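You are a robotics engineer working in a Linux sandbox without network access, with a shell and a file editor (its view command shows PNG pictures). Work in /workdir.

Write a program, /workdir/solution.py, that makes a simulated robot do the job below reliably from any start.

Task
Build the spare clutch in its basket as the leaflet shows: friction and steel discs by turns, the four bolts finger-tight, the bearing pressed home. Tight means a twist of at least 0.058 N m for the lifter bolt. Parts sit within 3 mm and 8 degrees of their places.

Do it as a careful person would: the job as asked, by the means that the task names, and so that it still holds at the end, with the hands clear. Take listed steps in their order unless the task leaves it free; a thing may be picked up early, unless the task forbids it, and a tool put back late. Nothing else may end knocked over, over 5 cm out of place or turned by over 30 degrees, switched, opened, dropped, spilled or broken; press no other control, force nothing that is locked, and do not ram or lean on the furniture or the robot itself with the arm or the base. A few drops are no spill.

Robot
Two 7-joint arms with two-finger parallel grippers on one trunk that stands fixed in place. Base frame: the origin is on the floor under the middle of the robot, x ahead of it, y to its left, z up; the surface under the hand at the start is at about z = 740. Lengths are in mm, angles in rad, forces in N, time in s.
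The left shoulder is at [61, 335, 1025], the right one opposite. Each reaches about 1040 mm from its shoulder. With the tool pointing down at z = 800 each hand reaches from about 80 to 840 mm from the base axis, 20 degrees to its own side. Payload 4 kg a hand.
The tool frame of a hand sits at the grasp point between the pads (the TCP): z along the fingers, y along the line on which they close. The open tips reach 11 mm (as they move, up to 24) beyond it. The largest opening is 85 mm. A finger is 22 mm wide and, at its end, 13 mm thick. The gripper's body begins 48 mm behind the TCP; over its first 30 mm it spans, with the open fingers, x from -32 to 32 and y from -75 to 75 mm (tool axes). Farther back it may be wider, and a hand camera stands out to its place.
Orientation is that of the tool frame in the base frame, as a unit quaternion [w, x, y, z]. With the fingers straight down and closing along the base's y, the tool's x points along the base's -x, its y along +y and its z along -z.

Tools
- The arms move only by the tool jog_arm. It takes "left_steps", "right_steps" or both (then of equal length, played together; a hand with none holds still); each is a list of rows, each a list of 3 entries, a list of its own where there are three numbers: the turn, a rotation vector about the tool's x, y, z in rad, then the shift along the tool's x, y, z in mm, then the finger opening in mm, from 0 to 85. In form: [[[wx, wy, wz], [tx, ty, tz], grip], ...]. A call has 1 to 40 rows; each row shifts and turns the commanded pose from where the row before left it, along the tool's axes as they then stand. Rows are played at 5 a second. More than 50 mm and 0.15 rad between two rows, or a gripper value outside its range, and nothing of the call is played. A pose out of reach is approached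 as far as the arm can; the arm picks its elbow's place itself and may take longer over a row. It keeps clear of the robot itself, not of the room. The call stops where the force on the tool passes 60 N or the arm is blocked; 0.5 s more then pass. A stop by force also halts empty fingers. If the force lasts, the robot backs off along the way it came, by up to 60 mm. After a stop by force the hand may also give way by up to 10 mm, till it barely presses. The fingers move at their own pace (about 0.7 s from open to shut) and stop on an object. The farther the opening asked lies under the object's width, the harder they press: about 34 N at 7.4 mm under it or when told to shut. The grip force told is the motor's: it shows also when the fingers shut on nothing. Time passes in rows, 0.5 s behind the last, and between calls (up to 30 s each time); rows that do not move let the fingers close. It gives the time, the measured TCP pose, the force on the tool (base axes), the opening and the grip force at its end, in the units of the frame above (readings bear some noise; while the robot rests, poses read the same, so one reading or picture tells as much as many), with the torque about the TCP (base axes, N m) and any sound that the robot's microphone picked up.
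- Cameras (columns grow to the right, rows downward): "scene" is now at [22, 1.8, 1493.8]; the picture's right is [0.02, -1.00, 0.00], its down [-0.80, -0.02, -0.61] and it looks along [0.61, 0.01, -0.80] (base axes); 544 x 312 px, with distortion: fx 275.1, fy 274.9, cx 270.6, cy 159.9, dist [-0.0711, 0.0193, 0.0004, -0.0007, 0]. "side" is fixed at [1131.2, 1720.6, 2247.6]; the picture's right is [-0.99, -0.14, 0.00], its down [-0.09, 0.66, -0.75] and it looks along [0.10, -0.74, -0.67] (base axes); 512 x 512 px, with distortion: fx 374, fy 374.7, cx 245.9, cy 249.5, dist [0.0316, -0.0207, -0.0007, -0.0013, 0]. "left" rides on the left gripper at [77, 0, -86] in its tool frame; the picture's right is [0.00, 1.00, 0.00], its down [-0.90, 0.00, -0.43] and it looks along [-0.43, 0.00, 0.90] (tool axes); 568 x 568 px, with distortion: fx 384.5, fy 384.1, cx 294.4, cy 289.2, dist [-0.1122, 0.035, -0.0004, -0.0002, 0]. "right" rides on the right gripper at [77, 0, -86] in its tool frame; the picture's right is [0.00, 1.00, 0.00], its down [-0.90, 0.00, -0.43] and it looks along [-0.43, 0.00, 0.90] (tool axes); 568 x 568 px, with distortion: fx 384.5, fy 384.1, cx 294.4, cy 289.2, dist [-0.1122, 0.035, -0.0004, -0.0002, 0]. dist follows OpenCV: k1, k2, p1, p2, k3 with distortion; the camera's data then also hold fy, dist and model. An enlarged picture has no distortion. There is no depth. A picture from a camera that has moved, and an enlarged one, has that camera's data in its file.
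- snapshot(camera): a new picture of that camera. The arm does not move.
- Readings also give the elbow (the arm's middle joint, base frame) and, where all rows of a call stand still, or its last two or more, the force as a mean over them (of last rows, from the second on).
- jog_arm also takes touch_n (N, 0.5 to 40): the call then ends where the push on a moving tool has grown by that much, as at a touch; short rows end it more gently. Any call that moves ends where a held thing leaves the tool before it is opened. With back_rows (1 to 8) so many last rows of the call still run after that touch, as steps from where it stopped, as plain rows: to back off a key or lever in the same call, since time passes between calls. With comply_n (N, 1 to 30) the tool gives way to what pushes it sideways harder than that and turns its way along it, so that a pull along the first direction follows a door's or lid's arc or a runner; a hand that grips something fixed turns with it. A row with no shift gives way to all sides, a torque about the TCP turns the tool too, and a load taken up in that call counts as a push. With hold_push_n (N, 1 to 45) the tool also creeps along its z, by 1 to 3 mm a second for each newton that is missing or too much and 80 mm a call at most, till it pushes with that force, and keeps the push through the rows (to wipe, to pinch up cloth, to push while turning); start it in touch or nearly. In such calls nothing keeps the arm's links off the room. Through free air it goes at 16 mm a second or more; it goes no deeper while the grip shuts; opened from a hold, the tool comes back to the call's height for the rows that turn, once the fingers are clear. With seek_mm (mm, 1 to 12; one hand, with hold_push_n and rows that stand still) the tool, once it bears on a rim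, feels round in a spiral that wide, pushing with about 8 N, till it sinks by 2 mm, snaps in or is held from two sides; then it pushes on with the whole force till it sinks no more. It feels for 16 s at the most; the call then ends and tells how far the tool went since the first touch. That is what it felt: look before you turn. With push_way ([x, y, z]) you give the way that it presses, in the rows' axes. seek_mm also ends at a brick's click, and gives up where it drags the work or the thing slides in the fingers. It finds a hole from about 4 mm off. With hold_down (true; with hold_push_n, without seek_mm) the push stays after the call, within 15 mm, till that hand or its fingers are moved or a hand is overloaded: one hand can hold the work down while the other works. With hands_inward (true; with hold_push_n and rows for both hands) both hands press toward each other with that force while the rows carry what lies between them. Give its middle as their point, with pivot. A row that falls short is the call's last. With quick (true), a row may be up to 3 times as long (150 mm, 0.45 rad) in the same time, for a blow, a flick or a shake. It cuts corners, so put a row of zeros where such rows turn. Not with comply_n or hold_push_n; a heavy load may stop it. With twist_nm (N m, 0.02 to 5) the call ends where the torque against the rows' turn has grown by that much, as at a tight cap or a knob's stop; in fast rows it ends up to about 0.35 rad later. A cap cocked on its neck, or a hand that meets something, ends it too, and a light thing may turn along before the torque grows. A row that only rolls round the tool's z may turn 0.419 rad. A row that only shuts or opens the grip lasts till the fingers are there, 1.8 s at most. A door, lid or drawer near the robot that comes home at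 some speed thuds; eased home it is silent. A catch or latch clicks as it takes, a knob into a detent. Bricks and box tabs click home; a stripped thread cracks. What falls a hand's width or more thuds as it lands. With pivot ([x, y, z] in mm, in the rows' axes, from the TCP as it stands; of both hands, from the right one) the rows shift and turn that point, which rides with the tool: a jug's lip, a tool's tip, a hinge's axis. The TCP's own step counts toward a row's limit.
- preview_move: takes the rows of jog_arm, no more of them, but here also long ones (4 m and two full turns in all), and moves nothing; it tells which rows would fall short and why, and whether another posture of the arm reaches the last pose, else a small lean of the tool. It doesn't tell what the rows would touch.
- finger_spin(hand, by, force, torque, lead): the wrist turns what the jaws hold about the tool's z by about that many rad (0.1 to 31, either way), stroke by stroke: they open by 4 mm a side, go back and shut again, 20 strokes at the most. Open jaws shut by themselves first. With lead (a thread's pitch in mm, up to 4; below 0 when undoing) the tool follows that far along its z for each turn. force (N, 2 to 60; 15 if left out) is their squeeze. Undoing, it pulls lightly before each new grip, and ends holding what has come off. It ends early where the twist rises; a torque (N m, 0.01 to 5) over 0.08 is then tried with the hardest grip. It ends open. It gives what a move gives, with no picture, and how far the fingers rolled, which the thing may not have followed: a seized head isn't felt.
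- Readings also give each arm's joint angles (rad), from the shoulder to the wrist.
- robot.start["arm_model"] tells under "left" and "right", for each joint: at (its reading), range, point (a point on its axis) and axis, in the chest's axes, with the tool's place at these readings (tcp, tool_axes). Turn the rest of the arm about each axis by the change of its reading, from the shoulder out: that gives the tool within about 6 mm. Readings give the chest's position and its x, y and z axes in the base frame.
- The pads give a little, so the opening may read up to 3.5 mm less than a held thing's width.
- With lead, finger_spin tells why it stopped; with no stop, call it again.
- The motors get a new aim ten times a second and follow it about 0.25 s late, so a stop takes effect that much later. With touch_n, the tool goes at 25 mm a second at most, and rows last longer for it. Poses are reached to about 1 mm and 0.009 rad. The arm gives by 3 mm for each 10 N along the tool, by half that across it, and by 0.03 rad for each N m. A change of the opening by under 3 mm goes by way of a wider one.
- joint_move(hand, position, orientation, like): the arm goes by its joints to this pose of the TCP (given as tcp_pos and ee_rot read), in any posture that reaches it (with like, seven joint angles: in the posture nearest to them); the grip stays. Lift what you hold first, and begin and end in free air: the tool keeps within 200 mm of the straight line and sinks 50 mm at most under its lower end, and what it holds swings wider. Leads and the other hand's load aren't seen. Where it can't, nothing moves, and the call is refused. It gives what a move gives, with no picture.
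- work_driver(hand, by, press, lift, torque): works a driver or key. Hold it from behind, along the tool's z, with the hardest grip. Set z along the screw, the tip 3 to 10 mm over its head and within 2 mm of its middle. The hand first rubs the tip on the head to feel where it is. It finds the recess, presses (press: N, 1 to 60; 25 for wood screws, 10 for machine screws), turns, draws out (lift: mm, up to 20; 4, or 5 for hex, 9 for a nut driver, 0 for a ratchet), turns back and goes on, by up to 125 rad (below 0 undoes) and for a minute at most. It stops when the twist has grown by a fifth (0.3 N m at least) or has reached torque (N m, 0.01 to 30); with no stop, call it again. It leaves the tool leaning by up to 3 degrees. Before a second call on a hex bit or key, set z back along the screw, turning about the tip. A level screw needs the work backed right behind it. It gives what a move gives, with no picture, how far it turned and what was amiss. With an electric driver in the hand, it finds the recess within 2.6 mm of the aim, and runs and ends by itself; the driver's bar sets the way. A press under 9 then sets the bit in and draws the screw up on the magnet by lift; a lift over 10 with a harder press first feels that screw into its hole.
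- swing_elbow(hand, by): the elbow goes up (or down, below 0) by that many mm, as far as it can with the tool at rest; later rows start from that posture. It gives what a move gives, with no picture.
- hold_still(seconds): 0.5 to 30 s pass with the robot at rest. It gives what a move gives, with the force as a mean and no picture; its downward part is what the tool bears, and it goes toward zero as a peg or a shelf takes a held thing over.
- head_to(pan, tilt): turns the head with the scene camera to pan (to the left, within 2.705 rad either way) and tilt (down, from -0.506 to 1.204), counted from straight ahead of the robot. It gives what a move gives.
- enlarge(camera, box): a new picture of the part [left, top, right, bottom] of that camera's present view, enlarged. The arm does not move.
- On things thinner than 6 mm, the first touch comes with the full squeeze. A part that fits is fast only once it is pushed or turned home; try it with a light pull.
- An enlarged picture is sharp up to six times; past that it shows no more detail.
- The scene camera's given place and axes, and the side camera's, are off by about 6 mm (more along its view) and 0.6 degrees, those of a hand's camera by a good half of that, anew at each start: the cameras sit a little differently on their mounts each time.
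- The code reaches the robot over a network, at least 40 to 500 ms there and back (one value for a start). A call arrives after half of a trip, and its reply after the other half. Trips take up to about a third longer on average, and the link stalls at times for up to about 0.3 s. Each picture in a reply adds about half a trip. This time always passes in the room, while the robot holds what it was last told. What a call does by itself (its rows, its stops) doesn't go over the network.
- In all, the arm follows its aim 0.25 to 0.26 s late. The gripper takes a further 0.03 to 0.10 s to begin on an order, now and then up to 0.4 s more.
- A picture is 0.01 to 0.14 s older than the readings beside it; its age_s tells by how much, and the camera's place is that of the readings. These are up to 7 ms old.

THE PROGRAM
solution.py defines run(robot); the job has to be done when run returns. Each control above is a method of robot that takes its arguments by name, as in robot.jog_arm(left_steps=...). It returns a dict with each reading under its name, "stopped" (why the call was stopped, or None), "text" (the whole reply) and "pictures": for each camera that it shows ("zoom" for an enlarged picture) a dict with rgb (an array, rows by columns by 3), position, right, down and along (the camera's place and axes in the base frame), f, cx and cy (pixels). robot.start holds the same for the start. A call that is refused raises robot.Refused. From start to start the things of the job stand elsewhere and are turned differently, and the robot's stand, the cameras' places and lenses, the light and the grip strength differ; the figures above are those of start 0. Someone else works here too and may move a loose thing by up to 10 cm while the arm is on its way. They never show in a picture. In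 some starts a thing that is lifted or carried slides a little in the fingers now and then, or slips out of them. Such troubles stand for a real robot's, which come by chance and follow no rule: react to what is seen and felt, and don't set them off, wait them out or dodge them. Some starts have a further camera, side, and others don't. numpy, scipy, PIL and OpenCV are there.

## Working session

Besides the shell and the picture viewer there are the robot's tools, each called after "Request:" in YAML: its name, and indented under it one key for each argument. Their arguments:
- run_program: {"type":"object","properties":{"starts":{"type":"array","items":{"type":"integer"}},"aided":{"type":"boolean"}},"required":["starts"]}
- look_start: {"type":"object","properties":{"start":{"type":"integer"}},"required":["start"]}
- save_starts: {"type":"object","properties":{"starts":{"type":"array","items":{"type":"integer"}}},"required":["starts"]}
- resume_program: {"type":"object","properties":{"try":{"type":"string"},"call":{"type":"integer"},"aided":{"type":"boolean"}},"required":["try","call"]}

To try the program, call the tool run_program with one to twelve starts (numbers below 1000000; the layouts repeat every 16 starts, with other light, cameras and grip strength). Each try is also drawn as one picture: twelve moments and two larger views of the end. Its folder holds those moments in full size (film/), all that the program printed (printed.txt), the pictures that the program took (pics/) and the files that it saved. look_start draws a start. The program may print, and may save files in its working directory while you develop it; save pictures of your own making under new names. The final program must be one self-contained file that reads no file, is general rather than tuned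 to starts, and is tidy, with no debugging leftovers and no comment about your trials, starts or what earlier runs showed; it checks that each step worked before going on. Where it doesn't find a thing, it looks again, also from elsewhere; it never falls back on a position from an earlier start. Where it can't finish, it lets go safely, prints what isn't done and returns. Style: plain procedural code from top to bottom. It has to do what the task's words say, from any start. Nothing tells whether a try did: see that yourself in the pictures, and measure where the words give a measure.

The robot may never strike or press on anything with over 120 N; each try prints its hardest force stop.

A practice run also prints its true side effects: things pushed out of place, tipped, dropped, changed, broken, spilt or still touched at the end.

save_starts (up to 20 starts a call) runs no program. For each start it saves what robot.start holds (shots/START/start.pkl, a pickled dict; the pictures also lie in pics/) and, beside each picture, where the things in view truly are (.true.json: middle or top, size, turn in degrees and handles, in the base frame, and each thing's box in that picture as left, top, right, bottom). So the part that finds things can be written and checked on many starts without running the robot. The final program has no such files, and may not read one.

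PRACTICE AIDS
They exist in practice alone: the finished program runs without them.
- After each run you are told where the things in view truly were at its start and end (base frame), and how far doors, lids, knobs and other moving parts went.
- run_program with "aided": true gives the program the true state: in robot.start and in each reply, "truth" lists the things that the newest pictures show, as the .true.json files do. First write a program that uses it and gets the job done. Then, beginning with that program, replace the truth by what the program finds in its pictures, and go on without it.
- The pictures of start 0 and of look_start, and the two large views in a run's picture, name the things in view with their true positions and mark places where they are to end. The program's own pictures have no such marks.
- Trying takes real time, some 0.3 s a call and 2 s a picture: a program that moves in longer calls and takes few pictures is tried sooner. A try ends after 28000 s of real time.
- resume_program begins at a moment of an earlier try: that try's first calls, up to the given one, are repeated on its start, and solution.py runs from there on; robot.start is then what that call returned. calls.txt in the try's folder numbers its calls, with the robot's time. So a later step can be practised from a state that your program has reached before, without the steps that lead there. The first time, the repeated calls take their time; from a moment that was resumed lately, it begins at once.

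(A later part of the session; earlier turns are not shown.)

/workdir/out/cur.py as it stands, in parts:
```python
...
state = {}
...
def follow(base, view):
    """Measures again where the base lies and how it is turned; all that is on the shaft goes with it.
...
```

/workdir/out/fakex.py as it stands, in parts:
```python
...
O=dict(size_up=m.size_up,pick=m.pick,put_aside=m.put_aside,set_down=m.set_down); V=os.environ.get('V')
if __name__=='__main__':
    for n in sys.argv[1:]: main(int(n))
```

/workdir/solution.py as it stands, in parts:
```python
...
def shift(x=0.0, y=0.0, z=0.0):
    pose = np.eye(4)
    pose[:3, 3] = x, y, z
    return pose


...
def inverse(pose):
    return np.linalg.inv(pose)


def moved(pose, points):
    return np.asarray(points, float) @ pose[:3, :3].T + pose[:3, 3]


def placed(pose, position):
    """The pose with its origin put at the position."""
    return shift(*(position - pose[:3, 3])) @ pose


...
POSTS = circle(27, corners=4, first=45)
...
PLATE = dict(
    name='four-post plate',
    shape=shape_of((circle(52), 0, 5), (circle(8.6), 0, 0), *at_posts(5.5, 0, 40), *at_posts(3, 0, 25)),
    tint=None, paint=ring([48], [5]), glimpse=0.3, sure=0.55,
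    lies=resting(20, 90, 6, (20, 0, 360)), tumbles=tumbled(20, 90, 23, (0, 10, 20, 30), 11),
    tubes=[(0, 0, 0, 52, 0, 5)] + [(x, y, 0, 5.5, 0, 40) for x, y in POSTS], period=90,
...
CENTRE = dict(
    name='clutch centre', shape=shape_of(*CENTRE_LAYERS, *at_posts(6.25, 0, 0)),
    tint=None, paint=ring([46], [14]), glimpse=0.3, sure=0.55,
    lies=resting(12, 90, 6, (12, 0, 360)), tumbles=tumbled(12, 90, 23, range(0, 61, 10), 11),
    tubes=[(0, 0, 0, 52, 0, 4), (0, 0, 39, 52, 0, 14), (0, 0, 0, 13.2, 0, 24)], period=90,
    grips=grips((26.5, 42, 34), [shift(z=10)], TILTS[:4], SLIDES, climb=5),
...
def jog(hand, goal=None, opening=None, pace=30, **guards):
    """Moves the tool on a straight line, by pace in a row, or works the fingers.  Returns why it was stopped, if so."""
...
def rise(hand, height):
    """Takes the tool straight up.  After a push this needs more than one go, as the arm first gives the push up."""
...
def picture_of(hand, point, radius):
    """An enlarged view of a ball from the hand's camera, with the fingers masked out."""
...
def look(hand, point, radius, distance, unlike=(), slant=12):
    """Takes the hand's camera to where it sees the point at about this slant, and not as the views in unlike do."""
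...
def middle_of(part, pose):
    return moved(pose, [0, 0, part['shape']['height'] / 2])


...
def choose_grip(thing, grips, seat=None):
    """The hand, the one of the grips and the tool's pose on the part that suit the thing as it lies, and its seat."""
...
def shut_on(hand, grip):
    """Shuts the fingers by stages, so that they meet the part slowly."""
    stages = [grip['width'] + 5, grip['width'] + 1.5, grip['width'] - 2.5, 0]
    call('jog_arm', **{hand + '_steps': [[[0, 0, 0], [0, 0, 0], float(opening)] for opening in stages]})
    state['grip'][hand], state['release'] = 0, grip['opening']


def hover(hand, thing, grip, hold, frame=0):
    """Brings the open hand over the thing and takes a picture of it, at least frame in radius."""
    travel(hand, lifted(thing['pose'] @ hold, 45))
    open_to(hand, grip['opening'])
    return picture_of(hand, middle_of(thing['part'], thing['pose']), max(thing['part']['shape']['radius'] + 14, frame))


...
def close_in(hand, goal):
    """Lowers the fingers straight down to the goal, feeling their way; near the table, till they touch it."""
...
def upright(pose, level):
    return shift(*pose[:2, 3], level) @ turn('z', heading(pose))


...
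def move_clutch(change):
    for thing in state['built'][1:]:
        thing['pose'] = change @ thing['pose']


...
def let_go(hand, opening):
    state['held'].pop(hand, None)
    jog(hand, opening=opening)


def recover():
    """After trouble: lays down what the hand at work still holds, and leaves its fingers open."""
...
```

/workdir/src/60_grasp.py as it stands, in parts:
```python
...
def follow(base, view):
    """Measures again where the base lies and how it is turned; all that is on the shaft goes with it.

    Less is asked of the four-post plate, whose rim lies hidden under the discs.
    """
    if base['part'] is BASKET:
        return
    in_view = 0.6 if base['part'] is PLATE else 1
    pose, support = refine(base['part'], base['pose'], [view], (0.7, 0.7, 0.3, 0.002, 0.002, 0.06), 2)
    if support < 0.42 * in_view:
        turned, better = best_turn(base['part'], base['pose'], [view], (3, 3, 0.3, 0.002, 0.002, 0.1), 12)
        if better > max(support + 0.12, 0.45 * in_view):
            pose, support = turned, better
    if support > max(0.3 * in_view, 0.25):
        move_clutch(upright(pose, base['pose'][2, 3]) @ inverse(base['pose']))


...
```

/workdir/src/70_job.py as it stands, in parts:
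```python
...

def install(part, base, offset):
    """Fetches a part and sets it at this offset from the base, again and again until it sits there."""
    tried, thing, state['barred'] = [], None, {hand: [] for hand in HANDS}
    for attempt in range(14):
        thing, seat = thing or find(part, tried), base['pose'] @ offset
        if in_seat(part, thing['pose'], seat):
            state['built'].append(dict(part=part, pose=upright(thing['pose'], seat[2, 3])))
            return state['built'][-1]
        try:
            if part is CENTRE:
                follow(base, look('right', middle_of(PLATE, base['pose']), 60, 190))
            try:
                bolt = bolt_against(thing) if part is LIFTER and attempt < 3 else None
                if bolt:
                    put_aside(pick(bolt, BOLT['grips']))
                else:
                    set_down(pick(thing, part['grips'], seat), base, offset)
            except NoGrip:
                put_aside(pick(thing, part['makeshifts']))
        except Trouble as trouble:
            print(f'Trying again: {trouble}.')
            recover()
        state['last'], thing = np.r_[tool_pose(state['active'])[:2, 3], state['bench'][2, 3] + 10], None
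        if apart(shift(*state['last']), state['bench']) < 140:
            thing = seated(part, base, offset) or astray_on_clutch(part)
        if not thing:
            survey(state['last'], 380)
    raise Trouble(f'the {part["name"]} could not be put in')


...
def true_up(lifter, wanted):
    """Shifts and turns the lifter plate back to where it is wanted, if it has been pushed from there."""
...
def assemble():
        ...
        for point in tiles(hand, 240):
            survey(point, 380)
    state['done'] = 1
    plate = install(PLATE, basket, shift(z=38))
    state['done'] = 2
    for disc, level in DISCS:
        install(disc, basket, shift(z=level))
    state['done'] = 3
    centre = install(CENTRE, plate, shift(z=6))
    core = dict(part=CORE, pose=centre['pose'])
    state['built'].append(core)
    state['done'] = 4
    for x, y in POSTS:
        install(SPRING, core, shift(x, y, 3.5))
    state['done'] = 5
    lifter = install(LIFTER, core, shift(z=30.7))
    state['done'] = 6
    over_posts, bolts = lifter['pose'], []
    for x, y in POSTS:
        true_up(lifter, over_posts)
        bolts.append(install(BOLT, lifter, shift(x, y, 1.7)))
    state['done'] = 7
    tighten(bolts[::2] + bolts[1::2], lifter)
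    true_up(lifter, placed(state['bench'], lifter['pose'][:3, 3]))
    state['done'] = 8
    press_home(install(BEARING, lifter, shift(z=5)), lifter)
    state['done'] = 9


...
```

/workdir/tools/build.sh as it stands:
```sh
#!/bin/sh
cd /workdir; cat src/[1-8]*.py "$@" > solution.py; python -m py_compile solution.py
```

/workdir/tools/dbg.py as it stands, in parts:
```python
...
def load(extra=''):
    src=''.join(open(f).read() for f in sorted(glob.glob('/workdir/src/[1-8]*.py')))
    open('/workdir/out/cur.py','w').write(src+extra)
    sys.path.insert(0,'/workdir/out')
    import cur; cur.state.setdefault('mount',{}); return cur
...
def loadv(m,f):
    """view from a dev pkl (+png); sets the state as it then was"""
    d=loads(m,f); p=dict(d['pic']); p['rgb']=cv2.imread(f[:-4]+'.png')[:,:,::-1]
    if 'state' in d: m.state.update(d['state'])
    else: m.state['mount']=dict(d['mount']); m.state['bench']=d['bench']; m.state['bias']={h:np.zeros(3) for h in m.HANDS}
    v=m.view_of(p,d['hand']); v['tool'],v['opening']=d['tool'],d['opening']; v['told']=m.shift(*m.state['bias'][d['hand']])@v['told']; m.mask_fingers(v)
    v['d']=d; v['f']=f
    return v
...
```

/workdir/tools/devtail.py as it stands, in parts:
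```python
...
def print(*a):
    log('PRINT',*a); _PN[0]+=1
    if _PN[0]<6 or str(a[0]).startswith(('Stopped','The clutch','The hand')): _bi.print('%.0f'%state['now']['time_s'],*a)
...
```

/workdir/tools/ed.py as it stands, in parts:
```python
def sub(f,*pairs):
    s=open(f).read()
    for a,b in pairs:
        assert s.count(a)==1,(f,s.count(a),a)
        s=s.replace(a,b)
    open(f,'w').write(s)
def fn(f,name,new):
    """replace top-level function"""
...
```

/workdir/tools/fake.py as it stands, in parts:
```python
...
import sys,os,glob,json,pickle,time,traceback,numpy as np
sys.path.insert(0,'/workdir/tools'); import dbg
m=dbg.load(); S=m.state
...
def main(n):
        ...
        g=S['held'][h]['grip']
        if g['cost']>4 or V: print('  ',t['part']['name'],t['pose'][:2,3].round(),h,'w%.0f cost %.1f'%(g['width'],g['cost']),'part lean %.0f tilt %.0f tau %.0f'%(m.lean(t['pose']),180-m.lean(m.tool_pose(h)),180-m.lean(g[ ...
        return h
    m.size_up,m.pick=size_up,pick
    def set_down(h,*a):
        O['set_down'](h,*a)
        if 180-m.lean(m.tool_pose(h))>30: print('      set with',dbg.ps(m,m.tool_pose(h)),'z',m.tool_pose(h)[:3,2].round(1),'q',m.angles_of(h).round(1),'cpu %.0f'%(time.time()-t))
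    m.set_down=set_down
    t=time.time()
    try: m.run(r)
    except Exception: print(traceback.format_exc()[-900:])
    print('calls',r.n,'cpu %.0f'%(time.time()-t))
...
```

```bash
cd /workdir && cat src/20_shapes.py src/30_vision.py; sleep 30; cat out/f1.txt out/f2.txt
```

```text
# ---------------------------------------------------------------- shapes

CELL = 0.2


def circle(radius, x=0.0, y=0.0, corners=72, first=0.0):
    angles = np.radians(first + np.arange(corners) * 360 / corners)
    return np.c_[x + radius * np.cos(angles), y + radius * np.sin(angles)]


def repeated(outline, times):
    """The closed outline that this piece makes when it is repeated round the axis."""
    piece = np.c_[outline, np.zeros(len(outline))]
    return np.vstack([moved(turn('z', 360 * k / times), piece)[:, :2] for k in range(times)])


def toothed(inner, outer, width, teeth):
    """A circle with square teeth (or slots, where outer is the smaller radius)."""
    root = np.arcsin(width / 2 / inner)
    angles = np.linspace(root, 2 * np.pi / teeth - root, 7)
    tip = np.sqrt(outer ** 2 - width ** 2 / 4)
    return repeated(np.vstack([[[tip, -width / 2], [tip, width / 2]],
                               inner * np.c_[np.cos(angles), np.sin(angles)]]), teeth)


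def cells(shape, points):
    index = np.rint((points[..., :2] + shape['radius'] + 2) / CELL).astype(int)
    index = np.clip(index, 0, len(shape['top']) - 1)
    return index[..., 1], index[..., 0]


def shape_of(*layers, dull=()):
    """Height maps and edges of a part, given as (outline, bottom, top) painted one over another.

    The layers whose numbers are in dull hide what is behind them but show no edges to rely on.
    """
    radius = max(np.hypot(*outline.T).max() for outline, _, _ in layers)
    size = int((2 * radius + 4) / CELL) + 1
    shape = dict(radius=radius, height=max(top for _, _, top in layers), walls=[], sights={},
                 bottom=np.full((size, size), 999, np.float32), top=np.full((size, size), -999, np.float32))
    for outline, bottom, top in layers:
        corners = [np.rint((outline + radius + 2) / CELL * 16).astype(np.int32)]
        cv2.fillPoly(shape['bottom'], corners, bottom if top > bottom else 999, shift=4)
        cv2.fillPoly(shape['top'], corners, top if top > bottom else -999, shift=4)
    shape['spacing'] = np.clip(radius / 25, 0.5, 2.0)
    rims = []
    for outline in [layer[0] for number, layer in enumerate(layers) if number not in dull]:
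        sides = np.roll(outline, -1, 0) - outline
        run = np.r_[0, np.cumsum(np.hypot(*sides.T))]
        at = np.arange(0.5, int(run[-1] / shape['spacing'])) * run[-1] / int(run[-1] / shape['spacing'])
        side = np.searchsorted(run, at) - 1
        along = sides[side] / np.hypot(*sides[side].T)[:, None]
        points = outline[side] + along * (at - run[side])[:, None]
        outward = 0.35 * np.c_[along[:, 1], -along[:, 0]]
        for face, sign in (('top', 1), ('bottom', -1)):
            inside, outside = (sign * shape[face][cells(shape, points + way * outward)] for way in (-1, 1))
            proud, sunk = np.maximum(inside, outside), np.minimum(inside, outside)
            for level, shows in ((proud, proud - sunk > 0.05), (sunk, (proud - sunk > 2.5) & (sunk > -999))):
                rims.append(np.c_[points, sign * level, along, 0 * level][shows])
        inside, outside = cells(shape, points - outward), cells(shape, points + outward)
        low, high = np.median(shape['bottom'][inside]), np.median(shape['top'][inside])
        around_low, around_high = np.median(shape['bottom'][outside]), np.median(shape['top'][outside])
        for start, end in {(max(low, around_high), high), (low, min(high, around_low))}:
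            if end - start > 4:
                shape['walls'].append((outline, np.arange(start + 1, end - 0.5, shape['spacing'])))
    shape['rims'] = np.vstack(rims)
    shape['top'] = cv2.erode(shape['top'], np.ones((3, 3)))
    shape['bottom'] = cv2.dilate(shape['bottom'], np.ones((3, 3)))
    return shape


def edges_seen(shape, eye):
    """Points and directions of the edges that show from the eye, all in the part's frame."""
    edges = [shape['rims']]
    for outline, levels in shape['walls']:
        side, sight = np.roll(outline, -1, 0) - outline, eye[:2] - outline
        facing = side[:, 0] * sight[:, 1] > side[:, 1] * sight[:, 0]
        for x, y in outline[facing != np.roll(facing, 1)]:
            edges.append([[x, y, z, 0, 0, 1] for z in levels])
    edges = np.vstack(edges)
    sight = eye - edges[:, :3]
    sight /= np.linalg.norm(sight, axis=1, keepdims=True)
    depth = np.where(sight[:, 2] > 0, shape['height'] - edges[:, 2], edges[:, 2])
    length = np.clip(depth / (np.abs(sight[:, 2]) + 1e-6), 1, 2 * shape['radius'] + shape['height'])
    probes = edges[:, None, :3] + sight[:, None] * np.linspace(0.7, length, 22).T[..., None]
    cell = cells(shape, probes)
    covered = (probes[..., 2] < shape['top'][cell] - 0.1) & (probes[..., 2] > shape['bottom'][cell] + 0.1)
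    shown = ~covered.any(1) & (np.abs((sight * edges[:, 3:]).sum(1)) < 0.97)
    across = np.linalg.svd(eye[None])[2][1:]
    spots = np.rint(sight[shown] @ across.T * np.linalg.norm(eye) / shape['spacing']) @ [1, 4096]
    edges = edges[shown][np.unique(spots, return_index=True)[1]]
    return edges[:, :3], edges[:, 3:]


def edges_roughly_seen(shape, eye):
    """The edges that show from about that way, worked out once for each way."""
    way = tuple(np.rint(12 * eye / np.linalg.norm(eye)))
    if way not in shape['sights']:
        shape['sights'][way] = edges_seen(shape, 22 * np.array(way))
    return shape['sights'][way]


# ---------------------------------------------------------------- pictures

def view_of(picture, hand=None):
    """A picture without distortion, with its camera's pose as the robot tells it."""
    rgb = picture['rgb']
    lens = np.array([[picture['f'], 0, picture['cx']], [0, picture.get('fy', picture['f']), picture['cy']], [0, 0, 1]])
    if 'dist' in picture:
        rgb = cv2.undistort(rgb, lens, np.array(picture['dist']))
    camera = shift(*picture['position'])
    camera[:3, :3] = Rotation.from_matrix(np.c_[picture['right'], picture['down'], picture['along']]).as_matrix()
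    image = cv2.GaussianBlur(rgb.astype(np.float32), (0, 0), 0.9) + 25
    return dict(image=image, lens=lens, told=camera, hand=hand, clear=np.ones(rgb.shape[:2], np.float32))


def camera_of(view):
    return view['told'] @ state['mount'].get(view['hand'], np.eye(4))


def pixels(view, points):
    """Where points of the camera's frame lie in the picture."""
    spots = points @ view['lens'].T
    return spots[..., :2] / np.maximum(spots[..., 2:], 1)


def sample(image, spots):
    spots = np.atleast_3d(spots).astype(np.float32)
    return cv2.remap(image, spots[..., 0], spots[..., 1], cv2.INTER_LINEAR, borderMode=cv2.BORDER_CONSTANT)


def outline_in(view, shape, in_camera):
    """The part's edges that this view shows: points, pixels, unit normals and pixels per mm."""
    points, along = edges_seen(shape, inverse(in_camera)[:3, 3])
    spots = pixels(view, moved(in_camera, points))
    along = pixels(view, moved(in_camera, points + 0.1 * along)) - spots
    normals = np.c_[-along[:, 1], along[:, 0]] / (np.hypot(*along.T)[:, None] + 1e-9)
    shown = sample(view['clear'], spots[None])[0] > 0.99
    return points[shown], spots[shown], normals[shown], view['lens'][0, 0] / max(in_camera[2, 3], 50)


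def nearest_edges(view, spots, normals, reach):
    """Pixels from each spot to the likeliest edge along its normal, and how distinct that edge is."""
    steps = np.linspace(-1.5 * reach, 1.5 * reach, 2 * int(max(6, 1.5 * reach)) + 1)
    image, line = view['image'], spots[:, None] + normals[:, None] * steps[:, None]
    across, sideways = normals[:, None], np.c_[normals[:, 1], -normals[:, 0]][:, None]
    slope = sum(sample(image, line + k * sideways + across) - sample(image, line + k * sideways - across)
                for k in (-2, 0, 2)) / 3
    drift = sample(image, line + sideways) - sample(image, line - sideways)
    gain = (sample(view['clear'], line) > 0.99) / (sample(image, line).mean((1, 2))[:, None] + 1)
    strength = gain * np.linalg.norm(slope, axis=2)
    clean = np.maximum(strength - gain * np.linalg.norm(drift, axis=2), 0)
    before, middle, after = strength[:, :-2], strength[:, 1:-1], strength[:, 2:]
    peaks = (middle > before) & (middle >= after)
    merit = np.sqrt(clean[:, 1:-1]) * np.exp(-0.7 * (steps[1:-1] / reach) ** 2) * peaks
    rows, best = np.arange(len(spots)), merit.argmax(1)
    before, middle, after = before[rows, best], middle[rows, best], after[rows, best]
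    between = 0.5 * (after - before) / np.maximum(2 * middle - before - after, 1e-6)
    miss = steps[best + 1] + (steps[1] - steps[0]) * between
    clean = clean[rows, best + 1] * (merit[rows, best] > 0)
    return miss, clean ** 2 / (clean ** 2 + 0.04 ** 2)


def fit_edges(shape, views, in_camera, spread, reaches, start=0):
    """Adjusts the unknowns of in_camera(unknowns, view) until the part's edges lie on those of the views.

    Returns them and, for each view, the share of the edges that it bears out.  Blur makes a part look a
    little larger or smaller than it is, so its apparent size is one more unknown.
    """
    def pose_in(view, unknowns):
        pose = in_camera(unknowns[:-1] * spread, view)
        return placed(pose, pose[:3, 3] * (1 + unknowns[-1] * 0.15 / shape['radius']))

    unknowns, count = np.r_[start / spread, 0], len(spread) + 1
    for reach in reaches:
        rows = []
        for view in views:
            points, spots, normals, scale = outline_in(view, shape, pose_in(view, unknowns))
            if len(points) < 12:
                return unknowns[:-1] * spread, np.zeros(len(views))
            miss, weight = nearest_edges(view, spots, normals, max(reach * scale, 2.0))
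            slopes = [((pixels(view, moved(pose_in(view, unknowns + nudge), points)) - spots) * normals).sum(1)
                      for nudge in 1e-3 * np.eye(count)]
            rows.append(np.c_[np.transpose(slopes) * 1e3 / scale, miss / scale, weight,
                              np.full(len(miss), max(reach / 2.5, 0.8 / scale))])
        slopes, (miss, weight, tolerance) = np.vstack(rows)[:, :count], np.vstack(rows)[:, count:].T
        step = np.zeros(count)
        for widen in (2, 1, 1, 1):
            trust = weight / (1 + ((miss - slopes @ step) / (widen * tolerance)) ** 2) ** 2 / (8 * tolerance ** 2)
            step = np.linalg.solve(slopes.T * trust @ slopes + np.eye(count), slopes.T * trust @ miss - unknowns)
        unknowns += step
    support = [row[:, -2] * np.exp(-0.25 * ((row[:, -3] - row[:, :count] @ step) / row[:, -1]) ** 2) for row in rows]
    return unknowns[:-1] * spread, np.array([share.mean() for share in support])


def tinted(image, tint, pitch):
    """How much each pixel looks like the tint: a hue, given as (warm or cold, greenness), or a small 'dark' spot."""
    warmth = image[..., 0] - image[..., 2]
    if tint == 'dark':
        light, half = image.max(2), int(14 / pitch)
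        ends = np.rint(circle(half, half, half, 12)).astype(int).tolist()
        lines = [cv2.line(np.zeros((2 * half + 1,) * 2, np.uint8), a, b, 1) for a, b in zip(ends, ends[6:])]
        shade = np.min([cv2.morphologyEx(light, cv2.MORPH_BLACKHAT, line, borderType=cv2.BORDER_REPLICATE)
                        for line in lines], 0)
        return np.clip((shade - 0.05) / 0.25, 0, 1) * np.exp(-(warmth / 0.4) ** 4)
    greenness = image[..., 1] - (image[..., 0] + image[..., 2]) / 2
    depth = tint[0] * warmth
    return np.clip((depth - 0.2) / 0.2, 0, 1) * np.exp(-((greenness - tint[1] * depth) / 0.09) ** 2)


def plan_of(view, corner, size, pitch, tint):
    """The view laid on a level square from this corner: two layers of edge directions and one of the tint."""
    to_camera = inverse(camera_of(view))
    lay = view['lens'] @ np.c_[to_camera[:3, :2] * pitch, moved(to_camera, corner)]
    shrink = pitch * view['lens'][0, 0] / max((lay @ [size / 2, size / 2, 1])[2], 50)
    image = cv2.GaussianBlur(view['image'], (0, 0), 0.45 * shrink) if shrink > 1.5 else view['image']
    image, clear = (cv2.warpPerspective(layer, lay, (size, size), flags=cv2.INTER_LINEAR | cv2.WARP_INVERSE_MAP)
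                    for layer in (np.log(image), view['clear']))
    clear = (cv2.erode(clear, np.ones((3, 3))) > 0.99).astype(np.float32)
    gx, gy = cv2.Scharr(image, -1, 1, 0) / 16, cv2.Scharr(image, -1, 0, 1) / 16
    energy = (gx * gx + gy * gy).sum(2) + 0.15 ** 2
    colour = tinted(image, tint, pitch) if tint else 0 * clear
    layers = np.dstack([(gx * gx - gy * gy).sum(2) / energy, 2 * (gx * gy).sum(2) / energy, colour])
    return cv2.GaussianBlur(layers * clear[..., None], (0, 0), 0.7)


def on_level(eye, points, centre):
    """Where the eye sees the points on the level plane through the centre, counted from there."""
    return (eye + (points - eye) * (centre[2] - eye[2]) / (points[:, 2:] - eye[2]) - centre)[:, :2]


def sweep(part, views, poses, reach, pitch, colour=1.0):
    """Slides the part level from each of the poses, by up to reach, over the views; colour weighs its tint.

    Returns a square of scores for each pose, and the shift that belongs to each of its rows and columns.
    """
    shape, paint = part['shape'], part['paint']
    centre = np.mean([moved(pose, [0, 0, 0.6 * shape['height']]) for pose in poses], 0)
    steps, margin = int(reach / pitch), int((1.15 * shape['radius'] + 0.8 * shape['height'] + 4) / pitch)
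    size, corner = fft.next_fast_len(2 * (steps + margin) + 1, True), centre - pitch * (steps + margin) * np.r_[1, 1, 0]
    plans = [fft.rfft2(plan_of(view, corner, size, pitch, part['tint']).transpose(2, 0, 1)) for view in views]
    eyes, scores = [camera_of(view)[:3, 3] for view in views], []
    for pose in poses:
        spectrum = 0
        for eye, plan in zip(eyes, plans):
            points, along = edges_roughly_seen(shape, (eye - pose[:3, 3]) @ pose[:3, :3])
            count, marks = len(points), moved(pose, np.vstack([points, paint, points + 0.1 * along]))
            spots = on_level(eye, marks, centre) / pitch + margin
            way = 2 * np.arctan2(*(spots[-count:] - spots[:count]).T[::-1])
            cell = np.clip(np.rint(spots[:-count]).astype(int), 0, 2 * margin) @ [1, size]
            weights = np.r_[-np.cos(way) / count, -np.sin(way) / count, np.full(len(paint), colour / len(paint))]
            stencil = np.bincount(np.r_[cell[:count], cell[:count] + size ** 2, cell[count:] + 2 * size ** 2], weights,
                                  3 * size ** 2).astype(np.float32).reshape(3, size, size)
            spectrum = spectrum + (plan * fft.rfft2(stencil).conj()).sum(0)
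        scores.append(fft.irfft2(spectrum, (size, size))[:2 * steps + 1, :2 * steps + 1] / len(views))
    return np.array(scores), (np.arange(2 * steps + 1) - steps) * pitch


def best_matches(part, views, poses, reach, pitch, colour=1.0):
    """Each of the poses slid to where it matches best, with its score, the best first."""
    scores, offsets = sweep(part, views, poses, reach, pitch, colour)
    matches = []
    for score, pose in zip(scores, poses):
        row, column = np.unravel_index(score.argmax(), score.shape)
        matches.append((score.max(), shift(offsets[column], offsets[row]) @ pose))
    return sorted(matches, key=lambda match: -match[0])
```

```bash
cd /workdir && for i in $(seq 40); do pgrep -f tools/fake.py >/dev/null || break; sleep 2; done; cat out/f1.txt out/f2.txt; cat > out/pl2.py <<'E'
import sys; sys.path.insert(0,'tools'); import dbg
m=dbg.load()
for run,v in (('029_start122','v067'),('029_start143','v051'),('029_start150','v060')):
    view=dbg.loadv(m,'runs/%s/%s.pkl'%(run,v)); base=m.state['built'][1]; a=dbg.ps(m,base['pose']); m.follow(base,view); print(run,a,'->',dbg.ps(m,base['pose']))
E
OMP_NUM_THREADS=1 python out/pl2.py
```

```text
===== 10 17 things
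   spring [ 250. -227.] right w18 cost 6.0 part lean 0 tilt 24 tau 24
   spring [ 287. -370.] right w18 cost 6.0 part lean 0 tilt 24 tau 24
   bolt [ 351. -292.] right w10 cost 13.5 part lean 0 tilt 36 tau 36
      set with (344.1 60.9 849.7 h-45.0 l36.0) z [ 0.4 -0.4 -0.8] q [1.3 0.8 0.  1.5 0.6 1.2 0.8] cpu 93
The clutch is built.
calls 596 cpu 109
===== 6 17 things
   friction disc [735.   0.] right w15 cost 6.0 part lean 0 tilt 24 tau 24
   bearing [ 936. -365.] right w27 cost 14.6 part lean 0 tilt 36 tau 36
      set with (576.8 -30.0 848.8 h0.0 l36.0) z [ 0.6  0.  -0.8] q [0.7 0.7 0.  1.8 1.3 0.4 1.3] cpu 87
The clutch is built.
calls 595 cpu 88
029_start122 (334.3 71.7 778.3 h0.4 l0.0) -> (335.1 70.6 778.3 h-10.5 l0.0)
029_start143 (486.5 70.1 778.1 h-0.4 l0.0) -> (486.4 70.2 778.1 h-0.0 l0.0)
029_start150 (584.3 -30.9 778.2 h1.4 l0.0) -> (584.1 -31.0 778.2 h1.7 l0.0)
```

```bash
cd /workdir && sed -i "s/    if support < 0.42 \* in_view:/    if support < 0.42:/" src/60_grasp.py && tools/build.sh && cat out/f2.txt; pgrep -f tools/fake.py; for f in runs/02[0-9]_*/log.txt; do awk -v f=$f '/^== call/{t=($6=="true_up")} t&&/ jog .*w[4-7][0-9.]*\/[1-9]/{print f, substr($0,1,150)}' $f; done | head -20
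```

```text
runs/024_start112/log.txt     307 667 jog r (534.6 19.3 839.4 h-3 l0.2) w51.2/38 F[1 0 0]   
runs/024_start112/log.txt     308 669 jog r (535.7 20.1 841.1 h8 l0.1) w51.2/38 F[-1  0  4]   
runs/024_start112/log.txt     318 681 jog r (535.5 20.3 841.4 h8 l0.3) w50.9/37 F[0 0 3]   
runs/024_start112/log.txt     319 683 jog r (535.3 19.9 841.4 h-3 l0.0) w50.9/38 F[1 0 3]   
runs/024_start113/log.txt     318 793 jog r (584.4 71.6 839.1 h92 l0.0) w51.0/33 F[0 0 0]   
runs/024_start113/log.txt     319 795 jog r (584.7 71.9 839.7 h81 l0.5) w51.0/33 F[-3 -2  3]   
runs/024_start113/log.txt     329 809 jog r (584.2 71.8 838.2 h82 l0.2) w51.0/33 F[-1  0  1]   
runs/024_start113/log.txt     330 811 jog r (585.0 71.1 838.5 h92 l0.1) w51.0/32 F[ 1 -2  0]   
runs/024_start114/log.txt     560 1860 jog r (434.5 68.7 839.0 h89 l0.2) w51.4/24 F[ 0  2 -1]   
runs/024_start114/log.txt     561 1861 jog r (434.4 69.4 839.2 h91 l0.4) w51.4/24 F[-1  1  0] STOP stopped in row 3 (right hand): the torque grew by the amount asked  
runs/024_start114/log.txt     572 1876 jog r (434.3 69.2 838.0 h90 l0.2) w51.8/24 F[1 3 0]   
runs/024_start114/log.txt     573 1877 jog r (434.3 69.5 837.9 h91 l0.3) w51.8/24 F[0 0 0] STOP stopped in row 2 (right hand): the torque grew by the amount asked  
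runs/024_start114/log.txt     584 1891 jog r (434.4 68.8 838.3 h91 l0.3) w51.7/24 F[ 0  2 -1]   
runs/024_start114/log.txt     585 1892 jog r (434.3 69.0 838.3 h91 l0.2) w51.7/24 F[0 0 1] STOP stopped in row 2 (right hand): the torque grew by the amount asked  
runs/024_start115/log.txt     573 1947 jog r (483.6 20.4 839.1 h88 l0.0) w51.4/35 F[0 0 0]   
runs/024_start115/log.txt     574 1948 jog r (483.4 20.3 839.1 h89 l0.1) w51.6/36 F[0 0 0] STOP stopped in row 3 (right hand): the torque grew by the amount asked  
runs/024_start115/log.txt     584 1962 jog r (483.6 20.2 839.1 h88 l0.2) w51.1/35 F[ 0 -1  0]   
runs/024_start115/log.txt     585 1963 jog r (483.6 20.2 839.1 h89 l0.2) w51.5/36 F[0 0 0] STOP stopped in row 3 (right hand): the torque grew by the amount asked  
runs/024_start115/log.txt     596 1978 jog r (483.5 20.2 839.1 h88 l0.2) w51.0/36 F[ 1 -1  2]   
runs/024_start115/log.txt     597 1979 jog r (483.5 20.2 839.0 h89 l0.2) w51.7/36 F[0 1 0] STOP stopped in row 3 (right hand): the torque grew by the amount asked  
```

```bash
cd /workdir && python - <<'E'
import sys; sys.path.insert(0,'/workdir/tools'); import os; os.chdir('/workdir/src')
from ed import sub, fn
fn('70_job.py','true_up','''def true_up(thing, wanted, tolerance):
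    """Shifts and turns the four-post plate or the lifter plate back to where it is wanted, if it is pushed off."""
    part, holes = thing['part'], np.c_[POSTS, np.zeros(4)]
    for _ in range(3):
        if np.linalg.norm(moved(wanted, holes) - moved(thing['pose'], holes), axis=1).max() < tolerance:
            return
        try:
            hand, grip, hold = choose_grip(thing, part['grips'][:1])
            follow(thing, hover(hand, thing, grip, hold))
            close_in(hand, thing['pose'] @ hold)
            shut_on(hand, grip)
            held = inverse(state['aim'][hand]) @ thing['pose']
            jog(hand, wanted @ inverse(held), pace=1.5, touch_n=15, twist_nm=1.0)
            move_clutch(upright(state['aim'][hand] @ held, wanted[2, 3]) @ inverse(thing['pose']))
            let_go(hand, grip['release'])
            rise(hand, 50)
            follow(thing, picture_of(hand, middle_of(part, thing['pose']), 55))
        except Trouble as trouble:
            print(f'Trying again: {trouble}.')
            recover()
''')
sub('70_job.py',
 ("            if part is CENTRE:\n                follow(base, look('right', middle_of(PLATE, base['pose']), 60, 190))\n",
  "            if part is CENTRE and attempt:\n                sight_posts(base)\n"),
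 ("def install(part, base, offset):","""def sight_posts(plate):
    follow(plate, look('right', middle_of(PLATE, plate['pose']), 60, 190))


def install(part, base, offset):"""),
 ("    centre = install(CENTRE, plate, shift(z=6))\n","    sight_posts(plate)\n    true_up(plate, placed(state['bench'], plate['pose'][:3, 3]), 1.9)\n    centre = install(CENTRE, plate, shift(z=6))\n"),
 ("true_up(lifter, over_posts)","true_up(lifter, over_posts, 2.8)"),
 ("    true_up(lifter, placed(state['bench'], lifter['pose'][:3, 3]))\n",""))
E
tools/build.sh; awk 'length>120' solution.py; sed -n '/^def sight_posts/,/^def spin/p;/^def true_up/,/^def press_home/p;/^def assemble/,/^def run/p' solution.py; grep -n "true_up" tools/testtail.py
sed -e "s/^    t=time.time()$/    m.sight_posts=lambda p:(m.move_clutch(m.about(p['pose'],np.r_[0,0,0,0,0,-0.2])@m.inverse(p['pose'])),setattr(r,'w',65)); _tu=O.setdefault('tu',m.true_up)\n    def tu(t,w,k):\n        n0=r.n; _tu(t,w,k); print('true_up',r.n-n0,dbg.ps(m,t['pose']),flush=True); raise m.Trouble('enough')\n    m.true_up=tu; t=time.time()/" tools/fake.py > out/fakep.py; (OMP_NUM_THREADS=1 timeout 200 python -u out/fakep.py 8 1 12 > out/f1.txt 2>&1 &) ; sleep 5; OMP_NUM_THREADS=1 timeout 200 python -u out/fakep.py 10 9 3; cat out/f1.txt; for f in runs/02[4-9]_*/log.txt; do awk '/calibrate -> /{b=$0} /refine -> PLATE/{match(b,/ h-?[0-9.]+/); printf "%.1f ", substr($7,2)-substr(b,RSTART+2,RLENGTH-2); exit}' $f; done
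```

```text
def sight_posts(plate):
    follow(plate, look('right', middle_of(PLATE, plate['pose']), 60, 190))


def install(part, base, offset):
    """Fetches a part and sets it at this offset from the base, again and again until it sits there."""
    tried, thing, state['barred'] = [], None, {hand: [] for hand in HANDS}
    for attempt in range(14):
        thing, seat = thing or find(part, tried), base['pose'] @ offset
        if in_seat(part, thing['pose'], seat):
            state['built'].append(dict(part=part, pose=upright(thing['pose'], seat[2, 3])))
            return state['built'][-1]
        try:
            if part is CENTRE and attempt:
                sight_posts(base)
            try:
                bolt = bolt_against(thing) if part is LIFTER and attempt < 3 else None
                if bolt:
                    put_aside(pick(bolt, BOLT['grips']))
                else:
                    set_down(pick(thing, part['grips'], seat), base, offset)
            except NoGrip:
                put_aside(pick(thing, part['makeshifts']))
        except Trouble as trouble:
            print(f'Trying again: {trouble}.')
            recover()
        state['last'], thing = np.r_[tool_pose(state['active'])[:2, 3], state['bench'][2, 3] + 10], None
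        if apart(shift(*state['last']), state['bench']) < 140:
            thing = seated(part, base, offset) or astray_on_clutch(part)
        if not thing:
            survey(state['last'], 380)
    raise Trouble(f'the {part["name"]} could not be put in')


def spin(hand, torque):
def true_up(thing, wanted, tolerance):
    """Shifts and turns the four-post plate or the lifter plate back to where it is wanted, if it is pushed off."""
    part, holes = thing['part'], np.c_[POSTS, np.zeros(4)]
    for _ in range(3):
        if np.linalg.norm(moved(wanted, holes) - moved(thing['pose'], holes), axis=1).max() < tolerance:
            return
        try:
            hand, grip, hold = choose_grip(thing, part['grips'][:1])
            follow(thing, hover(hand, thing, grip, hold))
            close_in(hand, thing['pose'] @ hold)
            shut_on(hand, grip)
            held = inverse(state['aim'][hand]) @ thing['pose']
            jog(hand, wanted @ inverse(held), pace=1.5, touch_n=15, twist_nm=1.0)
            move_clutch(upright(state['aim'][hand] @ held, wanted[2, 3]) @ inverse(thing['pose']))
            let_go(hand, grip['release'])
            rise(hand, 50)
            follow(thing, picture_of(hand, middle_of(part, thing['pose']), 55))
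        except Trouble as trouble:
            print(f'Trying again: {trouble}.')
            recover()


def press_home(bearing, lifter):
def assemble():
    basket = locate_basket()
    for hand in HANDS:
        calibrate(hand)
        for point in tiles(hand, 240):
            survey(point, 380)
    state['done'] = 1
    plate = install(PLATE, basket, shift(z=38))
    state['done'] = 2
    for disc, level in DISCS:
        install(disc, basket, shift(z=level))
    state['done'] = 3
    sight_posts(plate)
    true_up(plate, placed(state['bench'], plate['pose'][:3, 3]), 1.9)
    centre = install(CENTRE, plate, shift(z=6))
    core = dict(part=CORE, pose=centre['pose'])
    state['built'].append(core)
    state['done'] = 4
    for x, y in POSTS:
        install(SPRING, core, shift(x, y, 3.5))
    state['done'] = 5
    lifter = install(LIFTER, core, shift(z=30.7))
    state['done'] = 6
    over_posts, bolts = lifter['pose'], []
    for x, y in POSTS:
        true_up(lifter, over_posts, 2.8)
        bolts.append(install(BOLT, lifter, shift(x, y, 1.7)))
    state['done'] = 7
    tighten(bolts[::2] + bolts[1::2], lifter)
    state['done'] = 8
    press_home(install(BEARING, lifter, shift(z=5)), lifter)
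    state['done'] = 9


def run(robot):
8:_true_up,_press_home,_line_up,_install=true_up,press_home,line_up,install
9:def true_up(lifter,wanted):
11:    if _RNG[1]==0 and n==0: log('DISPLACE'); _true_up(lifter,wanted@shift(*R.uniform(-1.5,1.5,2))@turn('z',R.choice([-11,11])))
12:    if _RNG[1]==1 and n==4: log('DISPLACE'); _true_up(lifter,wanted@turn('z',7))
13:    _true_up(lifter,wanted); log('TRUED',ps(lifter['pose']),tr(LIFTER,lifter['pose']))
===== 10 17 things
true_up 9 (335.0 70.0 778.0 h-0.0 l0.0)
Stopped: enough. Not done: clutch centre set, springs set, lifter plate set, bolts set, bolts tight, bearing pressed home.
calls 128 cpu 56
===== 9 17 things
true_up 9 (435.0 70.0 778.0 h-0.0 l0.0)
Stopped: enough. Not done: clutch centre set, springs set, lifter plate set, bolts set, bolts tight, bearing pressed home.
calls 128 cpu 42
===== 3 17 things
   friction disc [635. 340.] left w15 cost 5.6 part lean 0 tilt 8 tau 8
true_up 9 (485.0 20.0 778.0 h-0.0 l0.0)
Stopped: enough. Not done: clutch centre set, springs set, lifter plate set, bolts set, bolts tight, bearing pressed home.
calls 128 cpu 48
===== 8 17 things
true_up 9 (635.0 70.0 778.0 h-0.0 l0.0)
Stopped: enough. Not done: clutch centre set, springs set, lifter plate set, bolts set, bolts tight, bearing pressed home.
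calls 127 cpu 72
===== 1 17 things
   steel disc [565. 250.] left w11 cost 5.1 part lean 0 tilt 0 tau 0
true_up 9 (585.0 70.0 778.0 h-0.0 l0.0)
Stopped: enough. Not done: clutch centre set, springs set, lifter plate set, bolts set, bolts tight, bearing pressed home.
calls 130 cpu 71
===== 12 17 things
0.0 0.1 0.0 -0.0 0.7 0.3 0.5 -0.8 -0.4 0.1 0.1 1.6 3.0 -0.2 -0.1 0.0 -0.3 0.5 -0.7 0.2 1.9 0.3 -1.8 1.8 -0.4 0.7 0.7 0.2 -0.3 0.3 -0.1 0.1 0.9 0.2 3.6 1.4 
```

```bash
cd /workdir && pkill -f out/fakep.py; sed -e "s/^    t=time.time()$/    t=time.time()/" -e "s/^if __name__/_tv=m.travel\ndef tv(h,g):\n    t=time.process_time(); n=S['robot'].n; _tv(h,g)\n    if h in S['held'] and S['held'][h]['part'] in (m.FRICTION,m.STEEL) if 0 else (h in S['held'] and 'disc' in S['held'][h]['part']['name']): print('  travel %.1fs %d calls, disc z %.0f'%(time.process_time()-t,S['robot'].n-n,(m.tool_pose(h)@S['held'][h]['in hand'])[2,3]))\nm.travel=tv\nif __name__/" out/fakep.py > out/fakeq.py; OMP_NUM_THREADS=1 timeout 120 python -u out/fakeq.py 8 10
```

```text
===== 8 17 things
  travel 0.1s 3 calls, disc z 839
  travel 0.0s 0 calls, disc z 839
  travel 0.1s 3 calls, disc z 842
  travel 0.0s 0 calls, disc z 842
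  travel 0.1s 3 calls, disc z 840
  travel 0.0s 0 calls, disc z 840
  travel 0.1s 3 calls, disc z 842
  travel 0.0s 0 calls, disc z 842
  travel 0.1s 3 calls, disc z 840
  travel 0.0s 0 calls, disc z 840
true_up 9 (635.0 70.0 778.0 h-0.0 l0.0)
Stopped: enough. Not done: clutch centre set, springs set, lifter plate set, bolts set, bolts tight, bearing pressed home.
calls 127 cpu 82
===== 10 17 things
  travel 0.1s 3 calls, disc z 839
  travel 0.0s 0 calls, disc z 839
  travel 0.1s 3 calls, disc z 842
  travel 0.0s 0 calls, disc z 842
  travel 0.1s 3 calls, disc z 840
  travel 0.0s 0 calls, disc z 840
  travel 0.1s 3 calls, disc z 842
  travel 0.0s 0 calls, disc z 842
```

```bash
cd /workdir && tools/build.sh && cp -r src out/src_030 && cp solution.py out/solution_030.py && wc -l solution.py && grep -n "truth\|open(\|pickle\|log(" solution.py; python -m pyflakes solution.py 2>&1 | head
```

```text
1794 solution.py
470:                    for layer in (np.log(image), view['clear']))
python3.13: No module named pyflakes
```

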